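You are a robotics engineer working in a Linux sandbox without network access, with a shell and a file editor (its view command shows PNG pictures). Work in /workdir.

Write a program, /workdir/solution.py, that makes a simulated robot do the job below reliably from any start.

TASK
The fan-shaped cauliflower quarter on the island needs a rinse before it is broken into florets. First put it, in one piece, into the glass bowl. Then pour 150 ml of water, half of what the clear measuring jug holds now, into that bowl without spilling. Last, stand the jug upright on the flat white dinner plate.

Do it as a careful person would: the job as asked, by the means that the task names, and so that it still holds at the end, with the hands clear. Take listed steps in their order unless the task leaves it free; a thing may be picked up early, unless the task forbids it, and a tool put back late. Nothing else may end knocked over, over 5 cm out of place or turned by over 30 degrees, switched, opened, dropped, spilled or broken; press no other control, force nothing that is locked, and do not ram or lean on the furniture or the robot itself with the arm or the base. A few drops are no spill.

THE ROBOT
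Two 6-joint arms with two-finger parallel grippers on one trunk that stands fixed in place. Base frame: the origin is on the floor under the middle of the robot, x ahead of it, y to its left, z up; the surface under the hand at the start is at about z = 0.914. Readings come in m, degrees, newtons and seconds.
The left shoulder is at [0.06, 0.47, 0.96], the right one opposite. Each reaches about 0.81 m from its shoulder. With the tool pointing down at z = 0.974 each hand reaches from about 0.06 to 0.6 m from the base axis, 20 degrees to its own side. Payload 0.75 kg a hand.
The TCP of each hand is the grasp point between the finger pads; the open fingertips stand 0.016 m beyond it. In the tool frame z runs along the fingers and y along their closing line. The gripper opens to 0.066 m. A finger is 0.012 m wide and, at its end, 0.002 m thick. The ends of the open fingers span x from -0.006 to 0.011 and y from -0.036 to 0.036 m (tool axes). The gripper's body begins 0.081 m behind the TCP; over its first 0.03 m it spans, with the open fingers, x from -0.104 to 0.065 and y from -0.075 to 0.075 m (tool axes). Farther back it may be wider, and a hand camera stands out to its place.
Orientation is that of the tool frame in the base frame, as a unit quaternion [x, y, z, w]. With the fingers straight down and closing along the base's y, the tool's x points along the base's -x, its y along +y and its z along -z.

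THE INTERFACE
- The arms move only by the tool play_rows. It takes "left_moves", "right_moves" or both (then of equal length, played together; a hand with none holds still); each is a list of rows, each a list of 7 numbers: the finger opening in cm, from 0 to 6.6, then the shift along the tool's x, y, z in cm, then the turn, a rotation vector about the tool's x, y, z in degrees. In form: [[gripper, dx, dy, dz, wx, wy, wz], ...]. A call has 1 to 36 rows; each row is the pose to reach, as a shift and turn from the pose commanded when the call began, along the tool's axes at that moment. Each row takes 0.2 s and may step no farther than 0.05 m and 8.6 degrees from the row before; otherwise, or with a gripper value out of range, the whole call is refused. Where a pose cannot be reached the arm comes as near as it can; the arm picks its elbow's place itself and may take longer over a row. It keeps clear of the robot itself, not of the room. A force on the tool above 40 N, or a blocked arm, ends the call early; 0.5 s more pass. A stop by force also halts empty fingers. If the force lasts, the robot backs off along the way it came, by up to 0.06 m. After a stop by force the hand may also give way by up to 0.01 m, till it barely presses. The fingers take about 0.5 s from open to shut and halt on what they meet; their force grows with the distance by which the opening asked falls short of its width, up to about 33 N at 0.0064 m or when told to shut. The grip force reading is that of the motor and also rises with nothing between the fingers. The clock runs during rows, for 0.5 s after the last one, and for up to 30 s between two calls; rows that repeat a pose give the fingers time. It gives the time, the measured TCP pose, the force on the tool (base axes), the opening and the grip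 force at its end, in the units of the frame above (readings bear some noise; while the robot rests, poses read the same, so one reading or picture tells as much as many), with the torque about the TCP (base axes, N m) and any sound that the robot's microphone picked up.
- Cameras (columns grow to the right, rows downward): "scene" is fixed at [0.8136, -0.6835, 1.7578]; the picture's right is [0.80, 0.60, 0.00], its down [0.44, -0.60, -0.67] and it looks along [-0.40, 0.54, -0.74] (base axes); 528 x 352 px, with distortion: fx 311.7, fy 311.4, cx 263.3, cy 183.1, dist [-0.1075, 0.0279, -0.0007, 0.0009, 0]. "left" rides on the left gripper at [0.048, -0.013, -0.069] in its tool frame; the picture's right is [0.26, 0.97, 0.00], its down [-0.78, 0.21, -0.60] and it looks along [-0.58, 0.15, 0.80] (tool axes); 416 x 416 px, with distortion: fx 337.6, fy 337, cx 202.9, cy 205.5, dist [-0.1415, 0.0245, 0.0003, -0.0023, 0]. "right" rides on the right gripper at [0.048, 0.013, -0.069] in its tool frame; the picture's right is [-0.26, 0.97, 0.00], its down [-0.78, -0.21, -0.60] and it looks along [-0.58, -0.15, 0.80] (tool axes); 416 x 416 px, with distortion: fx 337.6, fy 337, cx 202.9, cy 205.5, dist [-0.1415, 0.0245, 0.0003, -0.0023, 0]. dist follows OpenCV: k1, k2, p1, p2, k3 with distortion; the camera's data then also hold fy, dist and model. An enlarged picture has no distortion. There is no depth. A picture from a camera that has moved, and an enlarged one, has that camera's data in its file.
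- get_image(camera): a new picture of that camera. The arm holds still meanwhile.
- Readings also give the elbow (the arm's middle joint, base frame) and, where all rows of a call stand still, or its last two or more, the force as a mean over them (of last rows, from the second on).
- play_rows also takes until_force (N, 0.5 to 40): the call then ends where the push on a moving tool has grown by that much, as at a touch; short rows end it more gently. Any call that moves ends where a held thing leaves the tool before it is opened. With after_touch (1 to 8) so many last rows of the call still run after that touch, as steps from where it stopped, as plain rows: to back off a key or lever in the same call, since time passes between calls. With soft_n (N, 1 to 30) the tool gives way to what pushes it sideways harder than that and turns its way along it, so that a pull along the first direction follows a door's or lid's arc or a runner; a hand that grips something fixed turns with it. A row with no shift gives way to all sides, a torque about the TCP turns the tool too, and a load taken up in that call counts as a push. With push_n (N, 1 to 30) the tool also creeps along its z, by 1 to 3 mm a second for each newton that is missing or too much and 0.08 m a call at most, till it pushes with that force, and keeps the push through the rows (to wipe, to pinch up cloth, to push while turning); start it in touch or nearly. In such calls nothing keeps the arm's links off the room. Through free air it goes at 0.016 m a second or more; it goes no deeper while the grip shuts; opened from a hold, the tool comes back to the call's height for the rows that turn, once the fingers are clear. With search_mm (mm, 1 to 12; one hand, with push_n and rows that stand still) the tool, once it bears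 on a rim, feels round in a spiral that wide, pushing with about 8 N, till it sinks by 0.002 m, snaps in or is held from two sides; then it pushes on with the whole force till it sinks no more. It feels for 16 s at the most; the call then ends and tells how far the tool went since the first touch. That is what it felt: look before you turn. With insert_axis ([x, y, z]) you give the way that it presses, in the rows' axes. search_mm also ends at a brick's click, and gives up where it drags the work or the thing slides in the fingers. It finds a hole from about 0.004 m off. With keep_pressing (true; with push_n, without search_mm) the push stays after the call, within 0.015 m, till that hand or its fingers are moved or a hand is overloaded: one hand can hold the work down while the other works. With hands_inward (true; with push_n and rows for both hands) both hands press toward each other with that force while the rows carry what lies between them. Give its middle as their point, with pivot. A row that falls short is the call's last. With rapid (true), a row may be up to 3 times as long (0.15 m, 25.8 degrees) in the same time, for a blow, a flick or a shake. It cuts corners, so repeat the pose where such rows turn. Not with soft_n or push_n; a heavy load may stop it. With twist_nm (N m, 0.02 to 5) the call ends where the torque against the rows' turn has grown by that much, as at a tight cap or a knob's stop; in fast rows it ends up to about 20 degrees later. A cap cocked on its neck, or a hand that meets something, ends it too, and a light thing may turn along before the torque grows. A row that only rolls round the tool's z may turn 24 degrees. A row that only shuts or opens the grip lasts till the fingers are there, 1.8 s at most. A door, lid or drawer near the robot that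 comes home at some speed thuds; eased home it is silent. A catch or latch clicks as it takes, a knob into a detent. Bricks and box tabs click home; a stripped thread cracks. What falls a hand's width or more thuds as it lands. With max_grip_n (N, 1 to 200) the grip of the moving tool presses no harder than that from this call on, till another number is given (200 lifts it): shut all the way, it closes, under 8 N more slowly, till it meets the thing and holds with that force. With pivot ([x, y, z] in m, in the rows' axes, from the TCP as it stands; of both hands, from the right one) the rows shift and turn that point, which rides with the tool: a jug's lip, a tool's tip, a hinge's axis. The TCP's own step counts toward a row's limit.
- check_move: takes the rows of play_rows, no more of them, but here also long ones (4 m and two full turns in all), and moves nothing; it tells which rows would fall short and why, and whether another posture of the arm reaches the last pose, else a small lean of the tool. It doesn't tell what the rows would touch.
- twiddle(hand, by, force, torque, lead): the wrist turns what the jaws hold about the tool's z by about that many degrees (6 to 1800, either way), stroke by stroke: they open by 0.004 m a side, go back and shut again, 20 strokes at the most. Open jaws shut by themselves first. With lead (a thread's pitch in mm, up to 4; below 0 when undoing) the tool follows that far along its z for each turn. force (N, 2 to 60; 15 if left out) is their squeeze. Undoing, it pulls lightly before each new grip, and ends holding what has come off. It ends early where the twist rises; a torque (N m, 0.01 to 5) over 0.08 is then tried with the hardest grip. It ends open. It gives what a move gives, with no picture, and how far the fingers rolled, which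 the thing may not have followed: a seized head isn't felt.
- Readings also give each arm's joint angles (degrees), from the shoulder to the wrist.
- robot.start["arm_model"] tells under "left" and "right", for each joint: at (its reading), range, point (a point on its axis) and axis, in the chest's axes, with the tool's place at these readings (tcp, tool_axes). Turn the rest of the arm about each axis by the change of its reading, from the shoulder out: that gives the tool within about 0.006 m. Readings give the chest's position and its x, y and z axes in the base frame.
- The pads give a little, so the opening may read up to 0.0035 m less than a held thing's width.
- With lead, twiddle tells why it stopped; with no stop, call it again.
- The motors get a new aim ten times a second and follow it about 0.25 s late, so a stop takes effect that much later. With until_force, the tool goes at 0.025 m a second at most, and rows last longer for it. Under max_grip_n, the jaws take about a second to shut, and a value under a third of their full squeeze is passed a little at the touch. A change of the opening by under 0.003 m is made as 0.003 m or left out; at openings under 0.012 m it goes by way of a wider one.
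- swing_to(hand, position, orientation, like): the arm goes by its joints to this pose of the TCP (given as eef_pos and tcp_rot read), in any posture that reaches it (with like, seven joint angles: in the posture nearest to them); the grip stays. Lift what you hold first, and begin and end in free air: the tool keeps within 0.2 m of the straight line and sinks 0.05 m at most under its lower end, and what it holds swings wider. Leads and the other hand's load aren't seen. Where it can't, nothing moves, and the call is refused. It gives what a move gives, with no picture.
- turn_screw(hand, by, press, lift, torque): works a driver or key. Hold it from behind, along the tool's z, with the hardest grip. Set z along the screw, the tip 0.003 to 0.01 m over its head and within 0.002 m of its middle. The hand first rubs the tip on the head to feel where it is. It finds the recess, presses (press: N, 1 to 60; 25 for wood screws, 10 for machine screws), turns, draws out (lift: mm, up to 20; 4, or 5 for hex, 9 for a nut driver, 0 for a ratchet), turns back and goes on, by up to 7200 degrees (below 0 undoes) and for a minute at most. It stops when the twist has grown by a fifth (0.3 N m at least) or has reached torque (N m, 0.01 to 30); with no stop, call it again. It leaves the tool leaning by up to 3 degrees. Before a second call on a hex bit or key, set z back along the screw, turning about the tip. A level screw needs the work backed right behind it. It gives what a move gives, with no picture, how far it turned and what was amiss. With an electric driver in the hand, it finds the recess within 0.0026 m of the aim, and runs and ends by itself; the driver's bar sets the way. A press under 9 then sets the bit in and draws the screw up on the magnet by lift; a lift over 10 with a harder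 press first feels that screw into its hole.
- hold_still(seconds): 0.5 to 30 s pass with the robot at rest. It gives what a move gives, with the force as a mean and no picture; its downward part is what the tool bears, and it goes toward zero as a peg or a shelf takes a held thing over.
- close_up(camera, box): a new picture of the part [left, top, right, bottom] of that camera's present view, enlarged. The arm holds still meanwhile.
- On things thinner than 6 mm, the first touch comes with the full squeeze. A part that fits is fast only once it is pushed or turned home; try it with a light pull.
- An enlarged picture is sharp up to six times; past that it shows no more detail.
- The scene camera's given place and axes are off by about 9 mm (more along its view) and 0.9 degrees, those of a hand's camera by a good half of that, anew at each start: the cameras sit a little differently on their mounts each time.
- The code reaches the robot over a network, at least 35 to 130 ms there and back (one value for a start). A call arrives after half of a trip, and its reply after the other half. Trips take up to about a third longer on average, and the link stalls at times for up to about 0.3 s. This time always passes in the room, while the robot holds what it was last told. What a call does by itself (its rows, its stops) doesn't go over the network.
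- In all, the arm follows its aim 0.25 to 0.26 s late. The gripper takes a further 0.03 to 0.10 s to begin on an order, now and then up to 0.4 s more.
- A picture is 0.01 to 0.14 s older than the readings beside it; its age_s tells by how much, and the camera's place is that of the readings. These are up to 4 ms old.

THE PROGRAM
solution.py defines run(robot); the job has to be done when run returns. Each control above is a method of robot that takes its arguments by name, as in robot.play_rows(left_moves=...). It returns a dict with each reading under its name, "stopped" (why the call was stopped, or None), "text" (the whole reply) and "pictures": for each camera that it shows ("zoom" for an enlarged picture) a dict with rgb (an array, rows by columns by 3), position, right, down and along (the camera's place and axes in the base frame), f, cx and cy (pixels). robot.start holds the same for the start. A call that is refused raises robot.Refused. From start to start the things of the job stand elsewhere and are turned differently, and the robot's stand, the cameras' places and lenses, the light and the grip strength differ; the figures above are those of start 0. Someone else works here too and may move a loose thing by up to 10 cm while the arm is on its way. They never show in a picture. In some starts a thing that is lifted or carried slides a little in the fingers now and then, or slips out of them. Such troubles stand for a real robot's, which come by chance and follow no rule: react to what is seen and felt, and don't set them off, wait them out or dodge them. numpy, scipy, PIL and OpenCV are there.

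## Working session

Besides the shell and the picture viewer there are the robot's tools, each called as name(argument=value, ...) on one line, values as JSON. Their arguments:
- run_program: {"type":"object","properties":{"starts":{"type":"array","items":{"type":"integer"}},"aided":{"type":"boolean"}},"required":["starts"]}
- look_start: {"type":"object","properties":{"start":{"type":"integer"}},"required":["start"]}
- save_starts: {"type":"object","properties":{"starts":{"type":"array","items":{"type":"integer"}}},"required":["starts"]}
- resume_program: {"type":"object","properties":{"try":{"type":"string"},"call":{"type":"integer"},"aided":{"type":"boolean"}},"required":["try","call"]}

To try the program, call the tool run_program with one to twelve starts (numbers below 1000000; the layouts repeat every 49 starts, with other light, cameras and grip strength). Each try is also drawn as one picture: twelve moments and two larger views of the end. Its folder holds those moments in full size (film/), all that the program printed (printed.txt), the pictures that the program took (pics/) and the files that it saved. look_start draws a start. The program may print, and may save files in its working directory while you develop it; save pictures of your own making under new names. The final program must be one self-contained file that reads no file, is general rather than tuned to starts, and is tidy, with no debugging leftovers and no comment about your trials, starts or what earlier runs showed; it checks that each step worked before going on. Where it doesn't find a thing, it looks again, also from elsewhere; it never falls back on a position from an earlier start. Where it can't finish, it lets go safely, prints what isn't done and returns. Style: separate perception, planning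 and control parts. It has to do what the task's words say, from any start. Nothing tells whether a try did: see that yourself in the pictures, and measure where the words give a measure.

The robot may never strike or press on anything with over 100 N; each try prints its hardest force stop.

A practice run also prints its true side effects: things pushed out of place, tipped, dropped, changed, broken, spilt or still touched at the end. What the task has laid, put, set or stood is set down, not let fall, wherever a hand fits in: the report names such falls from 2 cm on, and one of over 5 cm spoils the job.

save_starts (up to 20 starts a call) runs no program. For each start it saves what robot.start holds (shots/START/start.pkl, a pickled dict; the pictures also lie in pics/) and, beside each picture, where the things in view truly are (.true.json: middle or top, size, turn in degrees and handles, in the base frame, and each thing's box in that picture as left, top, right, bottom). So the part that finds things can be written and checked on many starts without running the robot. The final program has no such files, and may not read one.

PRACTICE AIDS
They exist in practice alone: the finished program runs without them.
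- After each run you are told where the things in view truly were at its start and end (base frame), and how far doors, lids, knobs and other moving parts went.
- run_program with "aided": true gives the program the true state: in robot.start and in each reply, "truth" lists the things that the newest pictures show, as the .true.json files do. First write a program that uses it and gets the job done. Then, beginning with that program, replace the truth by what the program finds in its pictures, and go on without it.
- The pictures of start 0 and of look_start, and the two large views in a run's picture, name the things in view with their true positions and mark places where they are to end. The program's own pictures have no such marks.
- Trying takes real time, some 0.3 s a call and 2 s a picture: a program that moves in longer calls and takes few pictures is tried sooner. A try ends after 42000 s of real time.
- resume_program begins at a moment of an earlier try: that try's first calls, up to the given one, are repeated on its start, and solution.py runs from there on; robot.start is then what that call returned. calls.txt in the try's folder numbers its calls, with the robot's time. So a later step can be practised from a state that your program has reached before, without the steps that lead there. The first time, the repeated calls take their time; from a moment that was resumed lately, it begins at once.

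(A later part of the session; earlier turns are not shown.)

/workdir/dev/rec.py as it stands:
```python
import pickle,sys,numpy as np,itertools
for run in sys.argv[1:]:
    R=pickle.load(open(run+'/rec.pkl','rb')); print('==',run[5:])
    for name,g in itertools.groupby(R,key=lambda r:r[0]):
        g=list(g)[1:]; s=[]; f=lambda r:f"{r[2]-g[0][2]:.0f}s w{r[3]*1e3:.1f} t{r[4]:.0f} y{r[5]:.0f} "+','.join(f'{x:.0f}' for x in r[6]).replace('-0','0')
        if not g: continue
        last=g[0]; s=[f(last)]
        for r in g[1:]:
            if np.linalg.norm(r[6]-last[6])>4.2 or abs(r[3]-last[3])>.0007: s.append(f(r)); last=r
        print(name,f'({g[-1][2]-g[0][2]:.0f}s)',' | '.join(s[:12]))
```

run_program(starts=[50,54,57,58,53], aided=true)

```text
start 50: the program ran to its end; ended at 1365 s after 713 calls; force stops 30, the hardest at 40 N; side effects: none; picture: runs/046_start50/film.png
truly, at the start (base frame, m): cored cauliflower quarter middle [0.556, 0.431, 0.976], turned -90.0 degrees; glass bowl middle [0.401, 0.256, 0.961], turned -180.0 degrees; measuring jug middle [0.437, 0.038, 0.986], turned 81.0 degrees; dinner plate middle [0.424, -0.236, 0.926], turned -85.0 degrees; cauliflower leaf middle [0.519, 0.385, 0.943], turned -90.0 degrees; cauliflower floret middle [0.537, 0.397, 0.954], turned -90.0 degrees; cauliflower floret middle [0.519, 0.416, 0.943], turned -90.0 degrees; cauliflower floret middle [0.515, 0.456, 0.947], turned -90.0 degrees; cauliflower floret middle [0.53, 0.481, 0.968], turned -90.0 degrees; cauliflower floret middle [0.585, 0.413, 0.968], turned -90.0 degrees
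truly, at the end (base frame, m): cored cauliflower quarter middle [0.556, 0.431, 0.976], turned -90.0 degrees; glass bowl middle [0.401, 0.256, 0.961], turned -180.0 degrees; measuring jug middle [0.499, 0.019, 0.986], turned -129.0 degrees; dinner plate middle [0.424, -0.236, 0.926], turned -85.0 degrees; cauliflower floret middle [0.537, 0.397, 0.954], turned -90.0 degrees; cauliflower floret middle [0.519, 0.416, 0.943], turned -90.0 degrees; cauliflower floret middle [0.515, 0.456, 0.947], turned -90.0 degrees; cauliflower floret middle [0.53, 0.481, 0.968], turned -90.0 degrees; cauliflower floret middle [0.585, 0.413, 0.968], turned -90.0 degrees
pad r g27 w9.6 | up:9.6 t32 -10,-3,-19 | end:9.6 t36 -11,-3,-42
deepT r g27 w8.7 | up:8.7 t35 -10,-3,-25 | end:4.9 t35 -9,-13,-30
deep r g28 w7.0 | up:7.0 t1 -2,-4,-4 | end:2.0 t20 -0,-24,-19
sb the fingers do not hold the ju
sb the fingers do not hold the ju
sb the fingers do not hold the ju
sb the fingers do not hold the ju

start 54: the program ran to its end; ended at 76 s after 51 calls; force stops 0; side effects: none; picture: runs/046_start54/film.png
truly, at the start (base frame, m): cored cauliflower quarter middle [0.456, 0.281, 0.976], turned -90.0 degrees; glass bowl middle [0.434, 0.086, 0.961], turned 96.0 degrees; measuring jug middle [0.356, -0.109, 0.986], turned 2.0 degrees; dinner plate middle [0.36, -0.37, 0.926], turned -90.0 degrees; cauliflower floret middle [0.43, 0.331, 0.968], turned -90.0 degrees; cauliflower floret middle [0.415, 0.306, 0.947], turned -90.0 degrees; cauliflower floret middle [0.46, 0.316, 0.947], turned -90.0 degrees; cauliflower floret middle [0.437, 0.247, 0.954], turned -90.0 degrees; cauliflower floret middle [0.475, 0.279, 0.942], turned -90.0 degrees; cauliflower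 floret middle [0.485, 0.263, 0.968], turned -90.0 degrees
truly, at the end (base frame, m): cored cauliflower quarter middle [0.456, 0.281, 0.976], turned -90.0 degrees; glass bowl middle [0.434, 0.086, 0.961], turned 96.0 degrees; measuring jug middle [0.356, -0.109, 0.986], turned 2.0 degrees; dinner plate middle [0.36, -0.37, 0.926], turned -90.0 degrees; cauliflower floret middle [0.43, 0.331, 0.968], turned -90.0 degrees; cauliflower floret middle [0.415, 0.306, 0.947], turned -90.0 degrees; cauliflower floret middle [0.46, 0.316, 0.947], turned -90.0 degrees; cauliflower floret middle [0.437, 0.247, 0.954], turned -90.0 degrees; cauliflower floret middle [0.475, 0.279, 0.942], turned -90.0 degrees; cauliflower floret middle [0.485, 0.263, 0.968], turned -90.0 degrees; cauliflower crumb middle [0.654, -0.327, 0.994], turned -90.0 degrees
sb the jug is not where it was
sb the jug is not where it was
sb the jug is not where it was
sb the jug is not where it was
sb the jug is not where it was
sb the jug is not where it was

start 57: the program ran to its end; ended at 245 s after 161 calls; force stops 0; side effects: jug tipped; spilled 297 ml or g; jug was dropped, not set down; something was spilt; picture: runs/046_start57/film.png
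truly, at the start (base frame, m): cored cauliflower quarter middle [0.606, 0.331, 0.976], turned -90.0 degrees; glass bowl middle [0.559, 0.165, 0.961], turned -90.0 degrees; measuring jug middle [0.501, -0.061, 0.986], turned 98.0 degrees; dinner plate middle [0.51, -0.32, 0.926], turned -90.0 degrees; cauliflower floret middle [0.58, 0.381, 0.968], turned -90.0 degrees; cauliflower floret middle [0.565, 0.356, 0.947], turned -90.0 degrees; cauliflower floret middle [0.569, 0.316, 0.943], turned -90.0 degrees; cauliflower leaf middle [0.569, 0.285, 0.943], turned -90.0 degrees; cauliflower floret middle [0.587, 0.297, 0.954], turned -90.0 degrees; cauliflower floret middle [0.635, 0.313, 0.968], turned -90.0 degrees
truly, at the end (base frame, m): cored cauliflower quarter middle [0.606, 0.331, 0.976], turned -90.0 degrees; glass bowl middle [0.559, 0.165, 0.961], turned -90.0 degrees; measuring jug middle [0.653, -0.023, 0.962], turned 56.0 degrees; dinner plate middle [0.51, -0.32, 0.926], turned -90.0 degrees; cauliflower floret middle [0.58, 0.381, 0.968], turned -90.0 degrees; cauliflower floret middle [0.565, 0.356, 0.947], turned -90.0 degrees; cauliflower floret middle [0.569, 0.316, 0.943], turned -90.0 degrees; cauliflower leaf middle [0.569, 0.285, 0.943], turned -90.0 degrees; cauliflower floret middle [0.587, 0.297, 0.954], turned -90.0 degrees; cauliflower floret middle [0.635, 0.313, 0.968], turned -90.0 degrees
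155 row 3 (right hand): the held thing left the tool;
pad r g33 w9.5 | up:9.5 t37 -8,7,-7 | LOST:0.0 t87 -75,130,-107

start 58: the program ran to its end; ended at 669 s after 125 calls; force stops 1, the hardest at 40 N; side effects: jug tipped; spilled 256 ml or g; jug was dropped, not set down; something was spilt; picture: runs/046_start58/film.png
truly, at the start (base frame, m): cored cauliflower quarter middle [0.556, 0.331, 0.976], turned -90.0 degrees; glass bowl middle [0.464, 0.129, 0.961], turned 102.0 degrees; measuring jug middle [0.504, -0.098, 0.986], turned -172.0 degrees; dinner plate middle [0.424, -0.335, 0.926], turned 93.0 degrees; cauliflower floret middle [0.53, 0.381, 0.968], turned -90.0 degrees; cauliflower floret middle [0.515, 0.356, 0.947], turned -90.0 degrees; cauliflower floret middle [0.519, 0.316, 0.943], turned -90.0 degrees; cauliflower floret middle [0.56, 0.366, 0.947], turned -90.0 degrees; cauliflower floret middle [0.537, 0.297, 0.954], turned -90.0 degrees; cauliflower floret middle [0.575, 0.329, 0.942], turned -90.0 degrees; cauliflower floret middle [0.585, 0.313, 0.968], turned -90.0 degrees
truly, at the end (base frame, m): cored cauliflower quarter middle [0.556, 0.331, 0.976], turned -90.0 degrees; glass bowl middle [0.464, 0.129, 0.961], turned 102.0 degrees; measuring jug middle [0.428, -0.386, 0.978], turned -65.0 degrees; dinner plate middle [0.424, -0.335, 0.926], turned 93.0 degrees; cauliflower floret middle [0.53, 0.381, 0.968], turned -90.0 degrees; cauliflower floret middle [0.515, 0.356, 0.947], turned -90.0 degrees; cauliflower floret middle [0.519, 0.316, 0.943], turned -90.0 degrees; cauliflower floret middle [0.56, 0.366, 0.947], turned -90.0 degrees; cauliflower floret middle [0.537, 0.297, 0.954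], turned -90.0 degrees; cauliflower floret middle [0.575, 0.329, 0.942], turned -90.0 degrees; cauliflower floret middle [0.585, 0.313, 0.968], turned -90.0 degrees
116 row 5 (right hand): the held thing left the tool;
pad r g22 w10.1 | up:9.8 t34 7,3,-4 | LOST:0.0 t67 96,24,-185

start 53: the program ran to its end; ended at 840 s after 565 calls; force stops 0; side effects: spilled 3 ml or g; something was spilt; picture: runs/046_start53/film.png
truly, at the start (base frame, m): cored cauliflower quarter middle [0.456, 0.281, 0.976], turned -90.0 degrees; glass bowl middle [0.369, 0.095, 0.961], turned 97.0 degrees; measuring jug middle [0.356, -0.133, 0.986], turned -92.0 degrees; dinner plate middle [0.36, -0.37, 0.926], turned -90.0 degrees; cauliflower floret middle [0.43, 0.331, 0.968], turned -90.0 degrees; cauliflower floret middle [0.415, 0.306, 0.947], turned -90.0 degrees; cauliflower floret middle [0.419, 0.266, 0.943], turned -90.0 degrees; cauliflower floret middle [0.437, 0.247, 0.954], turned -90.0 degrees; cauliflower floret middle [0.485, 0.263, 0.968], turned -90.0 degrees
truly, at the end (base frame, m): cored cauliflower quarter middle [0.456, 0.281, 0.976], turned -90.0 degrees; glass bowl middle [0.373, 0.107, 0.961], turned 106.0 degrees; measuring jug middle [0.393, -0.043, 0.986], turned 154.0 degrees; dinner plate middle [0.36, -0.37, 0.926], turned -90.0 degrees; cauliflower floret middle [0.43, 0.331, 0.968], turned -90.0 degrees; cauliflower floret middle [0.415, 0.306, 0.947], turned -90.0 degrees; cauliflower floret middle [0.419, 0.266, 0.943], turned -90.0 degrees; cauliflower floret middle [0.437, 0.247, 0.954], turned -90.0 degrees; cauliflower floret middle [0.475, 0.279, 0.942], turned -90.0 degrees; cauliflower floret middle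 [0.485, 0.263, 0.968], turned -90.0 degrees; cauliflower leaf middle [0.419, 0.235, 0.943], turned -90.0 degrees; cauliflower crumb middle [0.654, -0.327, 0.994], turned -90.0 degrees
pad r g33 w9.5 | up:9.5 t33 -6,-3,-6 | end:9.5 t35 -6,-3,-18
deepT r g32 w6.2 | up:6.2 t35 -5,-9,-9 | end:4.2 t36 -5,-14,-14
deep r g33 w6.2 | up:6.4 t2 0,-2,-26 | end:6.7 t6 -0,-8,-33
sb the fingers missed the handle
502 row 3 (right hand): the held thing left the tool;
sb stopped in row 3 (right hand):
sb the fingers do not hold the ju
sb the fingers missed the handle
sb no way was found to move the j
sb no way was found to move the j
```

```bash
cd /workdir; python3 dev/rec.py runs/046_start5{0,7,8,3}; grep "feel\|width" runs/046_start57/log.txt | cut -c1-110; grep "feel\|width" runs/046_start58/log.txt | cut -c1-110;  grep "fit\|SETB" runs/046_start54/log.txt | head -14 | cut -c1-130
```

```text
== 046_start50
pad (173s) 0s w9.6 t2 y-4 -10,-3,-19 | 20s w9.6 t3 y-3 -12,-2,-25 | 22s w9.6 t2 y-4 -9,-4,-22 | 32s w9.9 t2 y-4 -12,-2,-28 | 106s w9.6 t3 y-3 -10,-2,-33 | 131s w9.6 t4 y-2 -13,-1,-36 | 134s w9.6 t4 y-4 -10,-2,-33 | 137s w9.6 t4 y-2 -12,-2,-38 | 155s w9.6 t5 y-2 -10,-4,-41 | 160s w9.6 t5 y-1 -13,-3,-43
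deepT (213s) 0s w8.7 t5 y-1 -10,-3,-25 | 42s w6.7 t5 y-2 -9,-6,-26 | 99s w5.8 t4 y-2 -9,-9,-27 | 200s w5.2 t5 y-1 -10,-12,-31
deep (450s) 0s w7.0 t-3 y2 -2,-4,-4 | 24s w5.5 t-1 y-1 -2,-6,-10 | 27s w5.5 t-0 y-1 -1,-10,-7 | 40s w5.5 t-2 y-0 -1,-6,-10 | 70s w4.1 t5 y-1 -1,-13,-13 | 86s w3.8 t6 y-2 -1,-13,-17 | 106s w2.9 t8 y-3 -1,-21,-19 | 221s w2.0 t14 y-4 -1,-24,-18
== 046_start57
pad (113s) 0s w9.5 t6 y2 -8,7,-7 | 33s w9.2 t6 y1 -7,11,-10 | 44s w8.7 t9 y0 -6,15,-15 | 113s w0.0 t58 y71 -75,130,-107
== 046_start58
pad (572s) 0s w9.8 t4 y-0 7,3,-4 | 278s w9.8 t5 y1 7,2,-9 | 286s w9.8 t5 y1 7,2,-13 | 340s w9.8 t4 y-0 9,4,-22 | 356s w9.8 t5 y-1 8,5,-27 | 435s w9.8 t6 y-1 8,4,-32 | 529s w9.8 t5 y-1 10,5,-38 | 544s w9.8 t7 y0 10,3,-42 | 563s w9.8 t9 y1 12,3,-53 | 570s w9.0 t10 y-3 15,14,-60 | 572s w0.0 t40 y72 96,24,-185
== 046_start53
pad (143s) 0s w9.5 t3 y0 -6,-3,-6 | 6s w9.8 t3 y1 -5,-4,-10 | 52s w9.5 t5 y1 -6,-3,-17
deepT (144s) 0s w6.2 t6 y5 -5,-9,-9 | 92s w5.0 t6 y2 -6,-12,-13 | 109s w4.2 t6 y-0 -5,-14,-15
deep (150s) 0s w6.4 t-2 y-0 0,-2,-26 | 9s w17.1 t16 y8 14,-14,-49 | 11s w9.0 t0 y0 1,5,-34 | 95s w8.4 t2 y2 0,-3,-37 | 104s w8.4 t3 y7 2,-9,-37 | 126s w6.7 t2 y4 1,-8,-33
[25]   width 0.005 ([0.499, -0.061, 0.987], 96.0, 0, 0.914)
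[50]   width 0.009 ([0.494, -0.067, 0.987], 124.0, 0, 0.914)
[50]   feel 13 0.009 [5, 5]
[54]   width 0.0095 ([0.499, -0.064, 0.987], 122.0, 0, 0.914)
[54]   feel 18 0.0095 [11, 4]
[58]   width 0.0095 ([0.506, -0.06, 0.987], 121.0, 0, 0.914)
[58]   feel 24 0.0095 [15, 3]
[63]   width 0.0098 ([0.509, -0.058, 0.987], 121.0, 0, 0.914)
[63]   feel 28 0.0098 [20, 3]
[68]   width 0.0095 ([0.508, -0.057, 0.987], 121.0, 0, 0.914)
[22]   width 0.0067 ([0.502, -0.098, 0.987], -173.0, 0, 0.914)
[22]   feel 13 0.0067 [-7, 5]
[26]   width 0.0095 ([0.5, -0.099, 0.987], -172.0, 0, 0.914)
[26]   feel 6 0.0095 [-4, 2]
[31]   width 0.0101 ([0.501, -0.099, 0.987], -172.0, 0, 0.914)
[2]   fit 002s Bowl 0.79 [0.458, 0.097, 0.895] yaw 1 tilt 1.1 d [-12, 7, -19] [0.4, -1.1, 0.7]
[4]   fit 004s Plate 0.89 [0.382, -0.359, 0.891] yaw 1 tilt 1.2 d [-18, 1, -23] [-0.0, -1.2, 0.7]
[6]   fit 006s Quarter 0.65 [0.469, 0.299, 0.933] yaw 0 tilt 0.7 d [-11, 7, -19] [-0.2, -0.7, 0.3]
[8]   fit 008s Jug 0.69 [0.352, -0.096, 0.881] yaw 1 tilt 1.3 d [-23, 4, -33] [0.2, -1.2, 1.0]
[9]   fit 009s Block 0.70 [0.784, -0.243, 0.914] yaw -0 tilt 0.1 d [4, 2, 0] [0.1, -0.1, -0.0]
[10]   fit 010s Jug 0.68 [0.352, -0.096, 0.882] yaw 1 tilt 1.3 d [0, 0, -32] [0.3, -1.2, -0.0]
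[13]   fit 013r Jug 0.43 [0.34, -0.125, 0.911] yaw 1 tilt 3.0 d [-12, -29, -3] [-2.2, 2.0, 0.2]
[13] take SETBACK the jug is not where it was
[17]   fit 017s Jug 0.67 [0.352, -0.096, 0.881] yaw 1 tilt 1.2 d [0, 0, -33] [0.3, -1.2, 0.0]
[20]   fit 020r Jug 0.42 [0.338, -0.125, 0.913] yaw 4 tilt 3.3 d [-14, -29, -1] [-1.7, 2.8, 2.9]
[20] take SETBACK the jug is not where it was
[24]   fit 024s Jug 0.69 [0.352, -0.096, 0.882] yaw 1 tilt 1.2 d [1, 0, -32] [0.3, -1.2, -0.1]
[27]   fit 027r Jug 0.43 [0.34, -0.125, 0.912] yaw 4 tilt 2.1 d [-12, -29, -2] [-1.5, 1.5, 3.0]
[27] take SETBACK the jug is not where it was
```

```bash
cd /workdir; wc -l src/*.py; cat dev/mkd.sh; ls dev; ls runs | tail -20
```

```text
  132 src/a_geometry.py
  246 src/c_edges.py
  216 src/d_shapes.py
  113 src/e_find.py
   49 src/ee_cameras.py
  184 src/f_arm.py
  338 src/g_plan.py
  183 src/h_control.py
  174 src/i_workspace.py
  473 src/j_job.py
 2108 total
#!/bin/bash
cd /workdir; LC_ALL=C; cat $(ls src/*.py | LC_ALL=C sort) dev/dbg.py $1 > solution.py; python3 -c "import ast;exec(open('solution.py').read().split('# ======== debug')[0])"
base.py
bowlfit.py
d.py
dbg.py
e1.py
e2.py
e3.py
e4.py
e5.py
e6.py
e7.py
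e8.py
e9.py
ed.py
faceA.png
faceB.png
faceT.png
fing.py
gsearch.py
gsearch2.py
holds.py
hull.npz
j.py
jugfit.pkl
jugfit.py
lg.sh
lib.py
mk.sh
mk_res.py
mkd.sh
near.py
pick.py
planes.pkl
planes.py
q.py
qm.pkl
qm2.py
qmodel.py
rec.py
recon.pkl
recon.py
recon2.pkl
recon2.py
res.py
sheet.py
slide.py
surf.npz
t_first.py
t_own.py
t_p2.py
t_pitch.py
t_routes.py
tile.py
views.pkl
x1.py
x10.py
x11.py
x2.py
x3.py
x4.py
x5.py
x6.py
x7.py
x8.py
x9.py
036_start60
036_start63
037_start54
038_start58
039_start54
040_start58
041_start58
042_start58
043_start58
044_start58
045_start50
045_start54
045_start57
045_start58
045_start63
046_start50
046_start53
046_start54
046_start57
046_start58
```

```bash
cd /workdir; cat src/g_plan.py
```

```text
# ----------------------------------------------------------------------------
# Planning: how to handle the quarter
# ----------------------------------------------------------------------------

FINGER_MIDDLE, FINGERTIP = 0.0026, 0.016


def from_fingertips(T):
    """The tool pose that puts the point midway between the fingertips at T."""
    return T @ pose(place=(-FINGER_MIDDLE, 0, -FINGERTIP))


class Cradle:
    """Lifting the narrow end on two fingers rolls the quarter onto its broad end."""

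    OPENING = 0.026
    AXIS, NARROW_END = heading(19), heading(109)
    CONTACT = 0.002 * AXIS + 0.058 * NARROW_END - 0.002 * Z
    TOOL = from_fingertips(aimed(-71, 30, CONTACT))
    ROLLS_BY = -0.04 * NARROW_END
    LOOKS = (pose(rotation(Y * 10), (0, 0, -0.145)), pose(place=(0, 0, -0.095)), pose(place=(0, 0, -0.055)))

    @classmethod
    def tools(cls):
        return [(0.0, cls.TOOL)]

    @classmethod
    def path(cls, Q):
        tool, axis, rolling = Q @ cls.TOOL, Q[:3, :3] @ cls.AXIS, cls.rolling()
        path = [shifted(tool, apply(Q, point) - apply(Q, cls.CONTACT)) for point in rolling]
        return path, shifted(path[-1], 0.05 * np.cross(Z, axis) + 0.02 * Z)

    @classmethod
    def rolling(cls):
        T = np.eye(4)
        floor = Quarter.POINTS[:, 2].min()
        for _ in range(17):
            yield apply(T, cls.CONTACT)
            points = apply(T, Quarter.POINTS)
            T = turned(T, 3 * cls.AXIS, points[points[:, 2] < points[:, 2].min() + 0.002].mean(axis=0))
            T = shifted(T, Z * (floor - apply(T, Quarter.POINTS)[:, 2].min()))


class Pinch:
    """The raised end of the propped quarter, between the coring cut and the underside."""

    OPENING, FORCE, WIDTHS = 0.056, 10.0, (0.022, 0.041)
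    NORMAL = Quarter.NORMALS[2]
    END = unit(np.cross(NORMAL, heading(17.7)))
    ACROSS = np.cross(END, NORMAL)
    STRAIGHT = from_fingertips(frame(-END, 0.05 * ACROSS - NORMAL, 0.005 * ACROSS + 0.057 * END + 0.0145 * NORMAL))
    LOOKS = (pose(rotation(Y * 8), (0.06, 0, -0.115)), pose(place=(0.025, 0, -0.06)), pose(place=(0, 0, -0.025)))

    @classmethod
    def tools(cls):
        """The grips with their prices: swivelling about the closing line lengthens the arm's reach."""
        return [(abs(angle) / 40, turned(cls.STRAIGHT, cls.STRAIGHT[:3, 1] * angle, backed(cls.STRAIGHT, -0.011)[:3, 3]))
                for angle in range(-48, 49, 8)]


def in_bowl(Q, bowl, above=0.0):
    """The quarter, turned as Q, where it lies deepest in the bowl without touching; raised by above."""
    points = Quarter.POINTS @ Q[:3, :3].T

    def height(aside):
        return np.max(np.interp(np.hypot(*(points[:, :2] + aside).T), *Bowl.INSIDE) - points[:, 2])

    aside = min(itertools.product(np.arange(-0.02, 0.021, 0.004), repeat=2), key=height)
    return pose(Q[:3, :3], bowl[:3, 3] + (*aside, height(aside) + above))


def way_into_bowl(arm, now, Q, held, things):
    """The cost and the poses of the held quarter from Q, up past the rim and over it to the bowl's floor."""
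    top = Z * (TABLE + Bowl.SOLID[2] + Quarter.PROPPED_HEIGHT + 0.03)
    others = without(without(things, Bowl), Quarter)

    def cost(way):
        return tool_cost(arm, [T @ held for T in through(way, 0.03, 10)], others, now)[0]

    def rising_cost(way):
        balls = placed_balls(through(way[1:], 0.02, 10)[1:], np.insert(Quarter.POINTS, 3, 0, axis=1))
        return (cost(way) + min(penalty(clearance(balls, without(things, Quarter)), -0.01, 0.02), 3.0)
                + 3 * level_distance(way[0][:3, 3], way[-1][:3, 3]))

    rising = min(([Q, shifted(Q, Z * 0.015), pose(Q[:3, :3], Q[:3, 3] * (1, 1, 0) + top + (*aside, 0))]
                  for aside in itertools.product(np.arange(-0.075, 0.076, 0.025), repeat=2)), key=rising_cost)
    ends = [in_bowl(T, things[Bowl]) for T in spins(Q, range(-90, 91, 10))]
    way = min((rising + [pose(end[:3, :3], end[:3, 3] * (1, 1, 0) + top), end] for end in ends),
              key=lambda way: cost(way) + 0.002 * gap(Q, way[-1])[1])
    return cost(way), way


# ----------------------------------------------------------------------------
# Planning: how to handle the jug
# ----------------------------------------------------------------------------


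class Grip:
    """A way for one arm to hold the jug: by the handle to carry it, or by the rim to turn it where it stands."""

    ON_HANDLE = np.array([Jug.HANDLE, 0, 0.1])
    PITCH, DEPTH, SPLAY = 30, -0.004, 6
    # Under the jug's weight, hand and jug hang lower than the readings say.
    DROOP = shifted(turned(np.eye(4), -5 * Y, ON_HANDLE), -0.002 * Z)
    # The handle is felt for this far below the hold, where its bend is out of the way.
    FEELING_DROP = 0.028

    def __init__(self, arm, tool, carries):
        self.arm, self.tool, self.carries = arm, tool, carries
        self.opening = 0.028 if carries else 0.05
        self.price = 1.0 if carries else 1.3

    @classmethod
    def every(cls, arms):
        for arm, side in itertools.product(arms, (90, -90)):
            on_handle = aimed(side + cls.SPLAY * np.sign(side), cls.PITCH, cls.ON_HANDLE)
            yield cls(arm, on_handle @ pose(place=(-FINGER_MIDDLE, 0, cls.DEPTH)), True)
            for at in (-135, -105, -75, -45, 45, 75, 105, 135):
                yield cls(arm, aimed(at + side, 45, heading(at) * 0.059 + Z * 0.137), False)

    def cost(self, jugs, things, now=None):
        """The cost of moving the held jug along these poses, and the posture to begin in."""
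        cost, posture = tool_cost(self.arm, [J @ self.tool for J in jugs], things, now, True)
        if np.isfinite(cost):
            cost += penalty(clearance(placed_balls(jugs, Jug.BALLS), things), 0.0, 0.03)
        return cost, posture

    def away(self, tool, distance):
        """The tool drawn back from its hold: level from the handle, along its fingers from the rim."""
        return shifted(tool, -distance * unit(tool[:3, 2] * (1, 1, not self.carries)))

    def cost_at_rest(self, J, things):
        """The cost of taking or leaving the jug where it stands at J."""
        tool = J @ self.tool
        low = shifted(tool, -Z * self.FEELING_DROP * self.carries)
        path = [self.away(tool, 0.075), self.away(low, 0.035), low, tool, shifted(tool, Z * 0.05 * self.carries)]
        return tool_cost(self.arm, path, things, None, True)[0]

    def cost_to_pour(self, jugs, things, eye, now=None):
        """Like cost; the wrist also has to stay well bent, and the arm should not hide the jug from the eye."""
        cost, posture = self.cost(jugs, things, now)
        if np.isfinite(cost):
            tools = [J @ self.tool for J in jugs]
            cost += penalty(np.abs(self.arm.way(tools, posture)[:, 4]).min(), 8, 35)
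            for J, balls in zip(jugs[::3], self.arm.balls(tools[::3])):
                middle = Jug.middle(J)
                sight = np.insert(middle + np.outer(np.linspace(0, 0.5, 15), unit(eye - middle)), 3, 0, axis=1)
                cost += 0.3 * min(penalty(separation(sight, balls), -0.02, 0.06), 1.5)
        return cost


class Feeling:
    """How much deeper than was seen the handle lies, from how far the fingers shut on it at several depths."""

    # Behind their pads the fingers are hollow: their opening, by how far they reach beyond the best hold.
    BEYOND = (-0.024, -0.016, -0.01, 0.008, 0.012, 0.016)
    WIDTHS = (0.0, 0.0083, 0.0097, 0.0097, 0.0088, 0.0066)
    DEPTHS = np.arange(-0.03, 0.03, 0.001)

    def __init__(self):
        self.misfit = (self.DEPTHS / 0.008) ** 2

    def note(self, depth, width):
        self.misfit += np.minimum(((np.interp(depth - self.DEPTHS, self.BEYOND, self.WIDTHS) - width) / 0.0006) ** 2, 25)

    def estimate(self):
        """The depth and its doubt."""
        weights = np.exp(-self.misfit / 2)
        depth = np.average(self.DEPTHS, weights=weights)
        return depth, np.sqrt(np.average((self.DEPTHS - depth) ** 2, weights=weights))

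    def most_telling(self):
        return self.estimate()[0] + 0.013


def pouring(arm, bowl, side, tilts):
    """The jug's poses at these tilts, pouring from a bearing of the bowl: upright it hangs beside the rim.

    An arm that has far to reach pours into the nearer half of the bowl.
    """
    towards_arm, across = (arm.shoulder - bowl[:3, 3]) * (1, 1, 0), heading(side + 90)
    target = bowl[:3, 3] + across * (across @ unit(towards_arm)) * np.interp(np.linalg.norm(towards_arm), (0.57, 0.65), (0, 0.03))
    poses = []
    for tilt in tilts:
        out, height = (np.interp(tilt, (0, 50, 60), values) for values in ((0.14, 0.035, 0.03), (0.195, 0.175, 0.16)))
        R = rotation(Z * side) @ rotation(-Y * tilt)
        poses.append(pose(R, target + heading(side) * out + Z * height - R @ Jug.LIP))
    return poses


def carrying(start, end, height, long_way):
    """The jug's poses from start to end, upright, with its base at least this high between them."""
    spin = wrap(yaw_of(end) - yaw_of(start))
    spin -= 360 * np.sign(spin) * long_way
    shares = np.linspace(0, 1, 2 + int(max(abs(spin) / 8, level_distance(start[:3, 3], end[:3, 3]) / 0.03)))
    return ([start] + [standing(start[:3, 3] + (end - start)[:3, 3] * s, yaw_of(start) + spin * s, TABLE + height)
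                       for s in shares] + [end])


class Carry:
    """One hold on the jug: the grip, the jug's path, and the bowl's side if the path leads to the pour."""

    def __init__(self, grip, path, posture, side):
        self.grip, self.path, self.posture, self.side = grip, path, posture, side


class JugRoutes:
    """The cheapest chain of holds that takes the jug to the bowl and then onto the plate.

    Between two holds the jug rests on the table, where the other hand or another grip takes over.
    """

    YAWS = range(0, 360, 15)
    TILTS = (0, 12, 25, 37, 48, 60, 71)

    def __init__(self, grips, prices, things, table, last_rest, eye):
        self.grips, self.prices, self.jug, self.things = grips, np.array(prices), things[Jug], without(things, Jug)
        in_place = spins(last_rest, self.YAWS)
        on_table = in_place + [standing(place, yaw) for place in self.free_spots(table) for yaw in self.YAWS]
        self.rests = on_table + [standing(things[Plate][:3, 3], yaw, TABLE + Plate.FLOOR) for yaw in self.YAWS]
        self.on_plate = np.arange(len(self.rests)) >= len(on_table)
        self.tiltings = [[pouring(g.arm, things[Bowl], side, self.TILTS) for side in self.YAWS] for g in grips]
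        self.holds = np.array([[g.cost_at_rest(J, self.things) if g.carries or i < len(in_place) else np.inf
                                for i, J in enumerate(self.rests)] for g in grips])
        crowding = [penalty(clearance(placed_balls([J], Jug.BALLS), self.things), 0.008, 0.04) for J in on_table]
        self.leavings = self.holds + np.pad(crowding, (0, len(self.YAWS)))
        self.pours = np.array([[g.cost_to_pour(tilting, self.things, eye) if g.carries else np.inf
                                for tilting in tiltings] for g, tiltings in zip(grips, self.tiltings)])
        self.after = self.costs_to_go(np.where(self.on_plate, 0.0, np.inf), np.inf)
        self.after_pour = (self.leavings + self.after).min(axis=1)
        self.before = self.costs_to_go(np.full(len(self.rests), np.inf), self.pours.min(axis=1) + self.after_pour)

    def free_spots(self, table):
        """Places between the bowl and the plate, well inside the table's edge, with room for the jug."""
        middle = (self.things[Bowl][:2, 3] + self.things[Plate][:2, 3]) / 2
        spots = [middle + shift for shift in itertools.product(np.arange(-0.16, 0.161, 0.04), repeat=2)]
        return [p for p in spots if cv2.pointPolygonTest(table, tuple(p), True) > 0.07
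                and clearance([(*p, TABLE + z, 0.06) for z in (0.02, 0.1)], self.things) > 0.02]

    def costs_to_go(self, costs, finishing):
        """For each rest, the least cost to the job's end if all ways between rests were free."""
        for _ in range(4):
            onward = np.minimum((self.leavings + costs).min(axis=1), finishing)
            via = (self.holds + (self.prices + onward)[:, None]).min(axis=0)
            costs = np.where(self.on_plate, costs, np.minimum(costs, via))
        return costs

    def moves(self, start, rest, to_pour, held):
        """What may come next: (cost, estimate of what follows, grip's index, rest's index, side's index)."""
        for g in range(len(self.grips)) if held is None else [held]:
            taking = self.prices[g] + self.holds[g, rest] if held is None else 0
            to_go = self.before if to_pour else self.after
            for r in np.flatnonzero(np.isfinite(taking + self.leavings[g] + to_go)):
                yield taking + self.leavings[g, r] + effort(start, self.rests[r]), to_go[r], g, r, None
            for s in np.flatnonzero(np.isfinite(taking + self.pours[g] + self.after_pour[g]) & to_pour):
                yield taking + self.pours[g, s] + effort(start, self.tiltings[g][s][0]), self.after_pour[g], g, None, s

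    def best_way(self, start, now, g, r, s):
        """The added cost and the Carry for a move, over or around what is in between."""
        grip, best = self.grips[g], (np.inf, None)
        ending = [self.rests[r]] if s is None else self.tiltings[g][s]
        for height, long_way in itertools.product((0.065, 0.135) if grip.carries else (0.0,), (False, True)):
            path = carrying(start, ending[0], height, long_way)
            followed, posture = grip.arm.strain([J @ grip.tool for J in path + ending], now, True)
            if np.isfinite(followed):
                cost = 0.4 * grip.cost(path[1:-1], self.things, posture)[0] + 0.3 * (height > 0.1)
                if cost < best[0]:
                    best = cost, Carry(grip, path, posture, None if s is None else self.YAWS[s])
        return best

    def chain(self, to_pour, held=None, now=None):
        """The Carries from the jug's present pose to the job's end, or None; held is the index of its grip."""
        queue, order, visited = [], itertools.count(), set()

        def branch(spent, chain, start, rest, to_pour, held, now):
            for cost, to_go, *move in self.moves(start, rest, to_pour, held):
                heapq.heappush(queue, (spent + cost + 1.2 * to_go, next(order), spent + cost,
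                                       chain, start, now, to_pour, move, None))

        branch(0, [], self.jug, 0, to_pour, held, now)
        for _ in range(1500):
            if not queue:
                break
            key, _, spent, chain, start, now, to_pour, (g, r, s), carry = heapq.heappop(queue)
            state = (r, to_pour) if s is None else (g, s, "pour")
            if state in visited:
                continue
            if carry is None:
                cost, carry = self.best_way(start, now, g, r, s)
                if carry:
                    heapq.heappush(queue, (key + cost, next(order), spent + cost,
                                           chain, start, now, to_pour, (g, r, s), carry))
                continue
            visited.add(state)
            if s is not None:
                posture = carry.grip.arm.way([J @ carry.grip.tool for J in carry.path], carry.posture)[-1]
                branch(spent, chain + [carry], carry.path[-1], None, False, g, posture)
            elif self.on_plate[r]:
                return chain + [carry]
            else:
                branch(spent, chain + [carry], self.rests[r], r, to_pour, None, None)
        return None


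def effort(start, end):
    return 0.3 * level_distance(start[:3, 3], end[:3, 3]) + 0.001 * abs(wrap(yaw_of(end) - yaw_of(start)))


class Dosing:
    """Tilts that pour the portion in a few helpings, each corrected by what the last one left."""

    # The jug keeps this many millilitres at this tilt, and so many fewer for each further degree.
    KEEPS, AT_TILT, PER_DEGREE = 220.0, 64.0, 15.0
    TOLERANCE = 8.0

    def __init__(self, volume):
        self.left, self.goal = volume, volume - PORTION
        self.tilt = None

    def start_over(self):
        """Forget the last tilt, as the jug is held in another way."""
        self.tilt = None

    def next_tilt(self, left):
        """The next tilt, given the millilitres left in the jug; None when enough is poured."""
        excess, flowed = left - self.goal, self.left - left > 12
        self.left = left
        if excess < self.TOLERANCE:
            return None
        if self.tilt is None:
            self.tilt = self.AT_TILT + (self.KEEPS - self.goal - 55) / self.PER_DEGREE
        elif flowed:
            self.tilt += min(excess, 0.5 * excess + 18) / self.PER_DEGREE
        else:
            self.tilt += np.clip(0.5 * excess / self.PER_DEGREE, 0.5, 3.0)
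        return self.tilt
```

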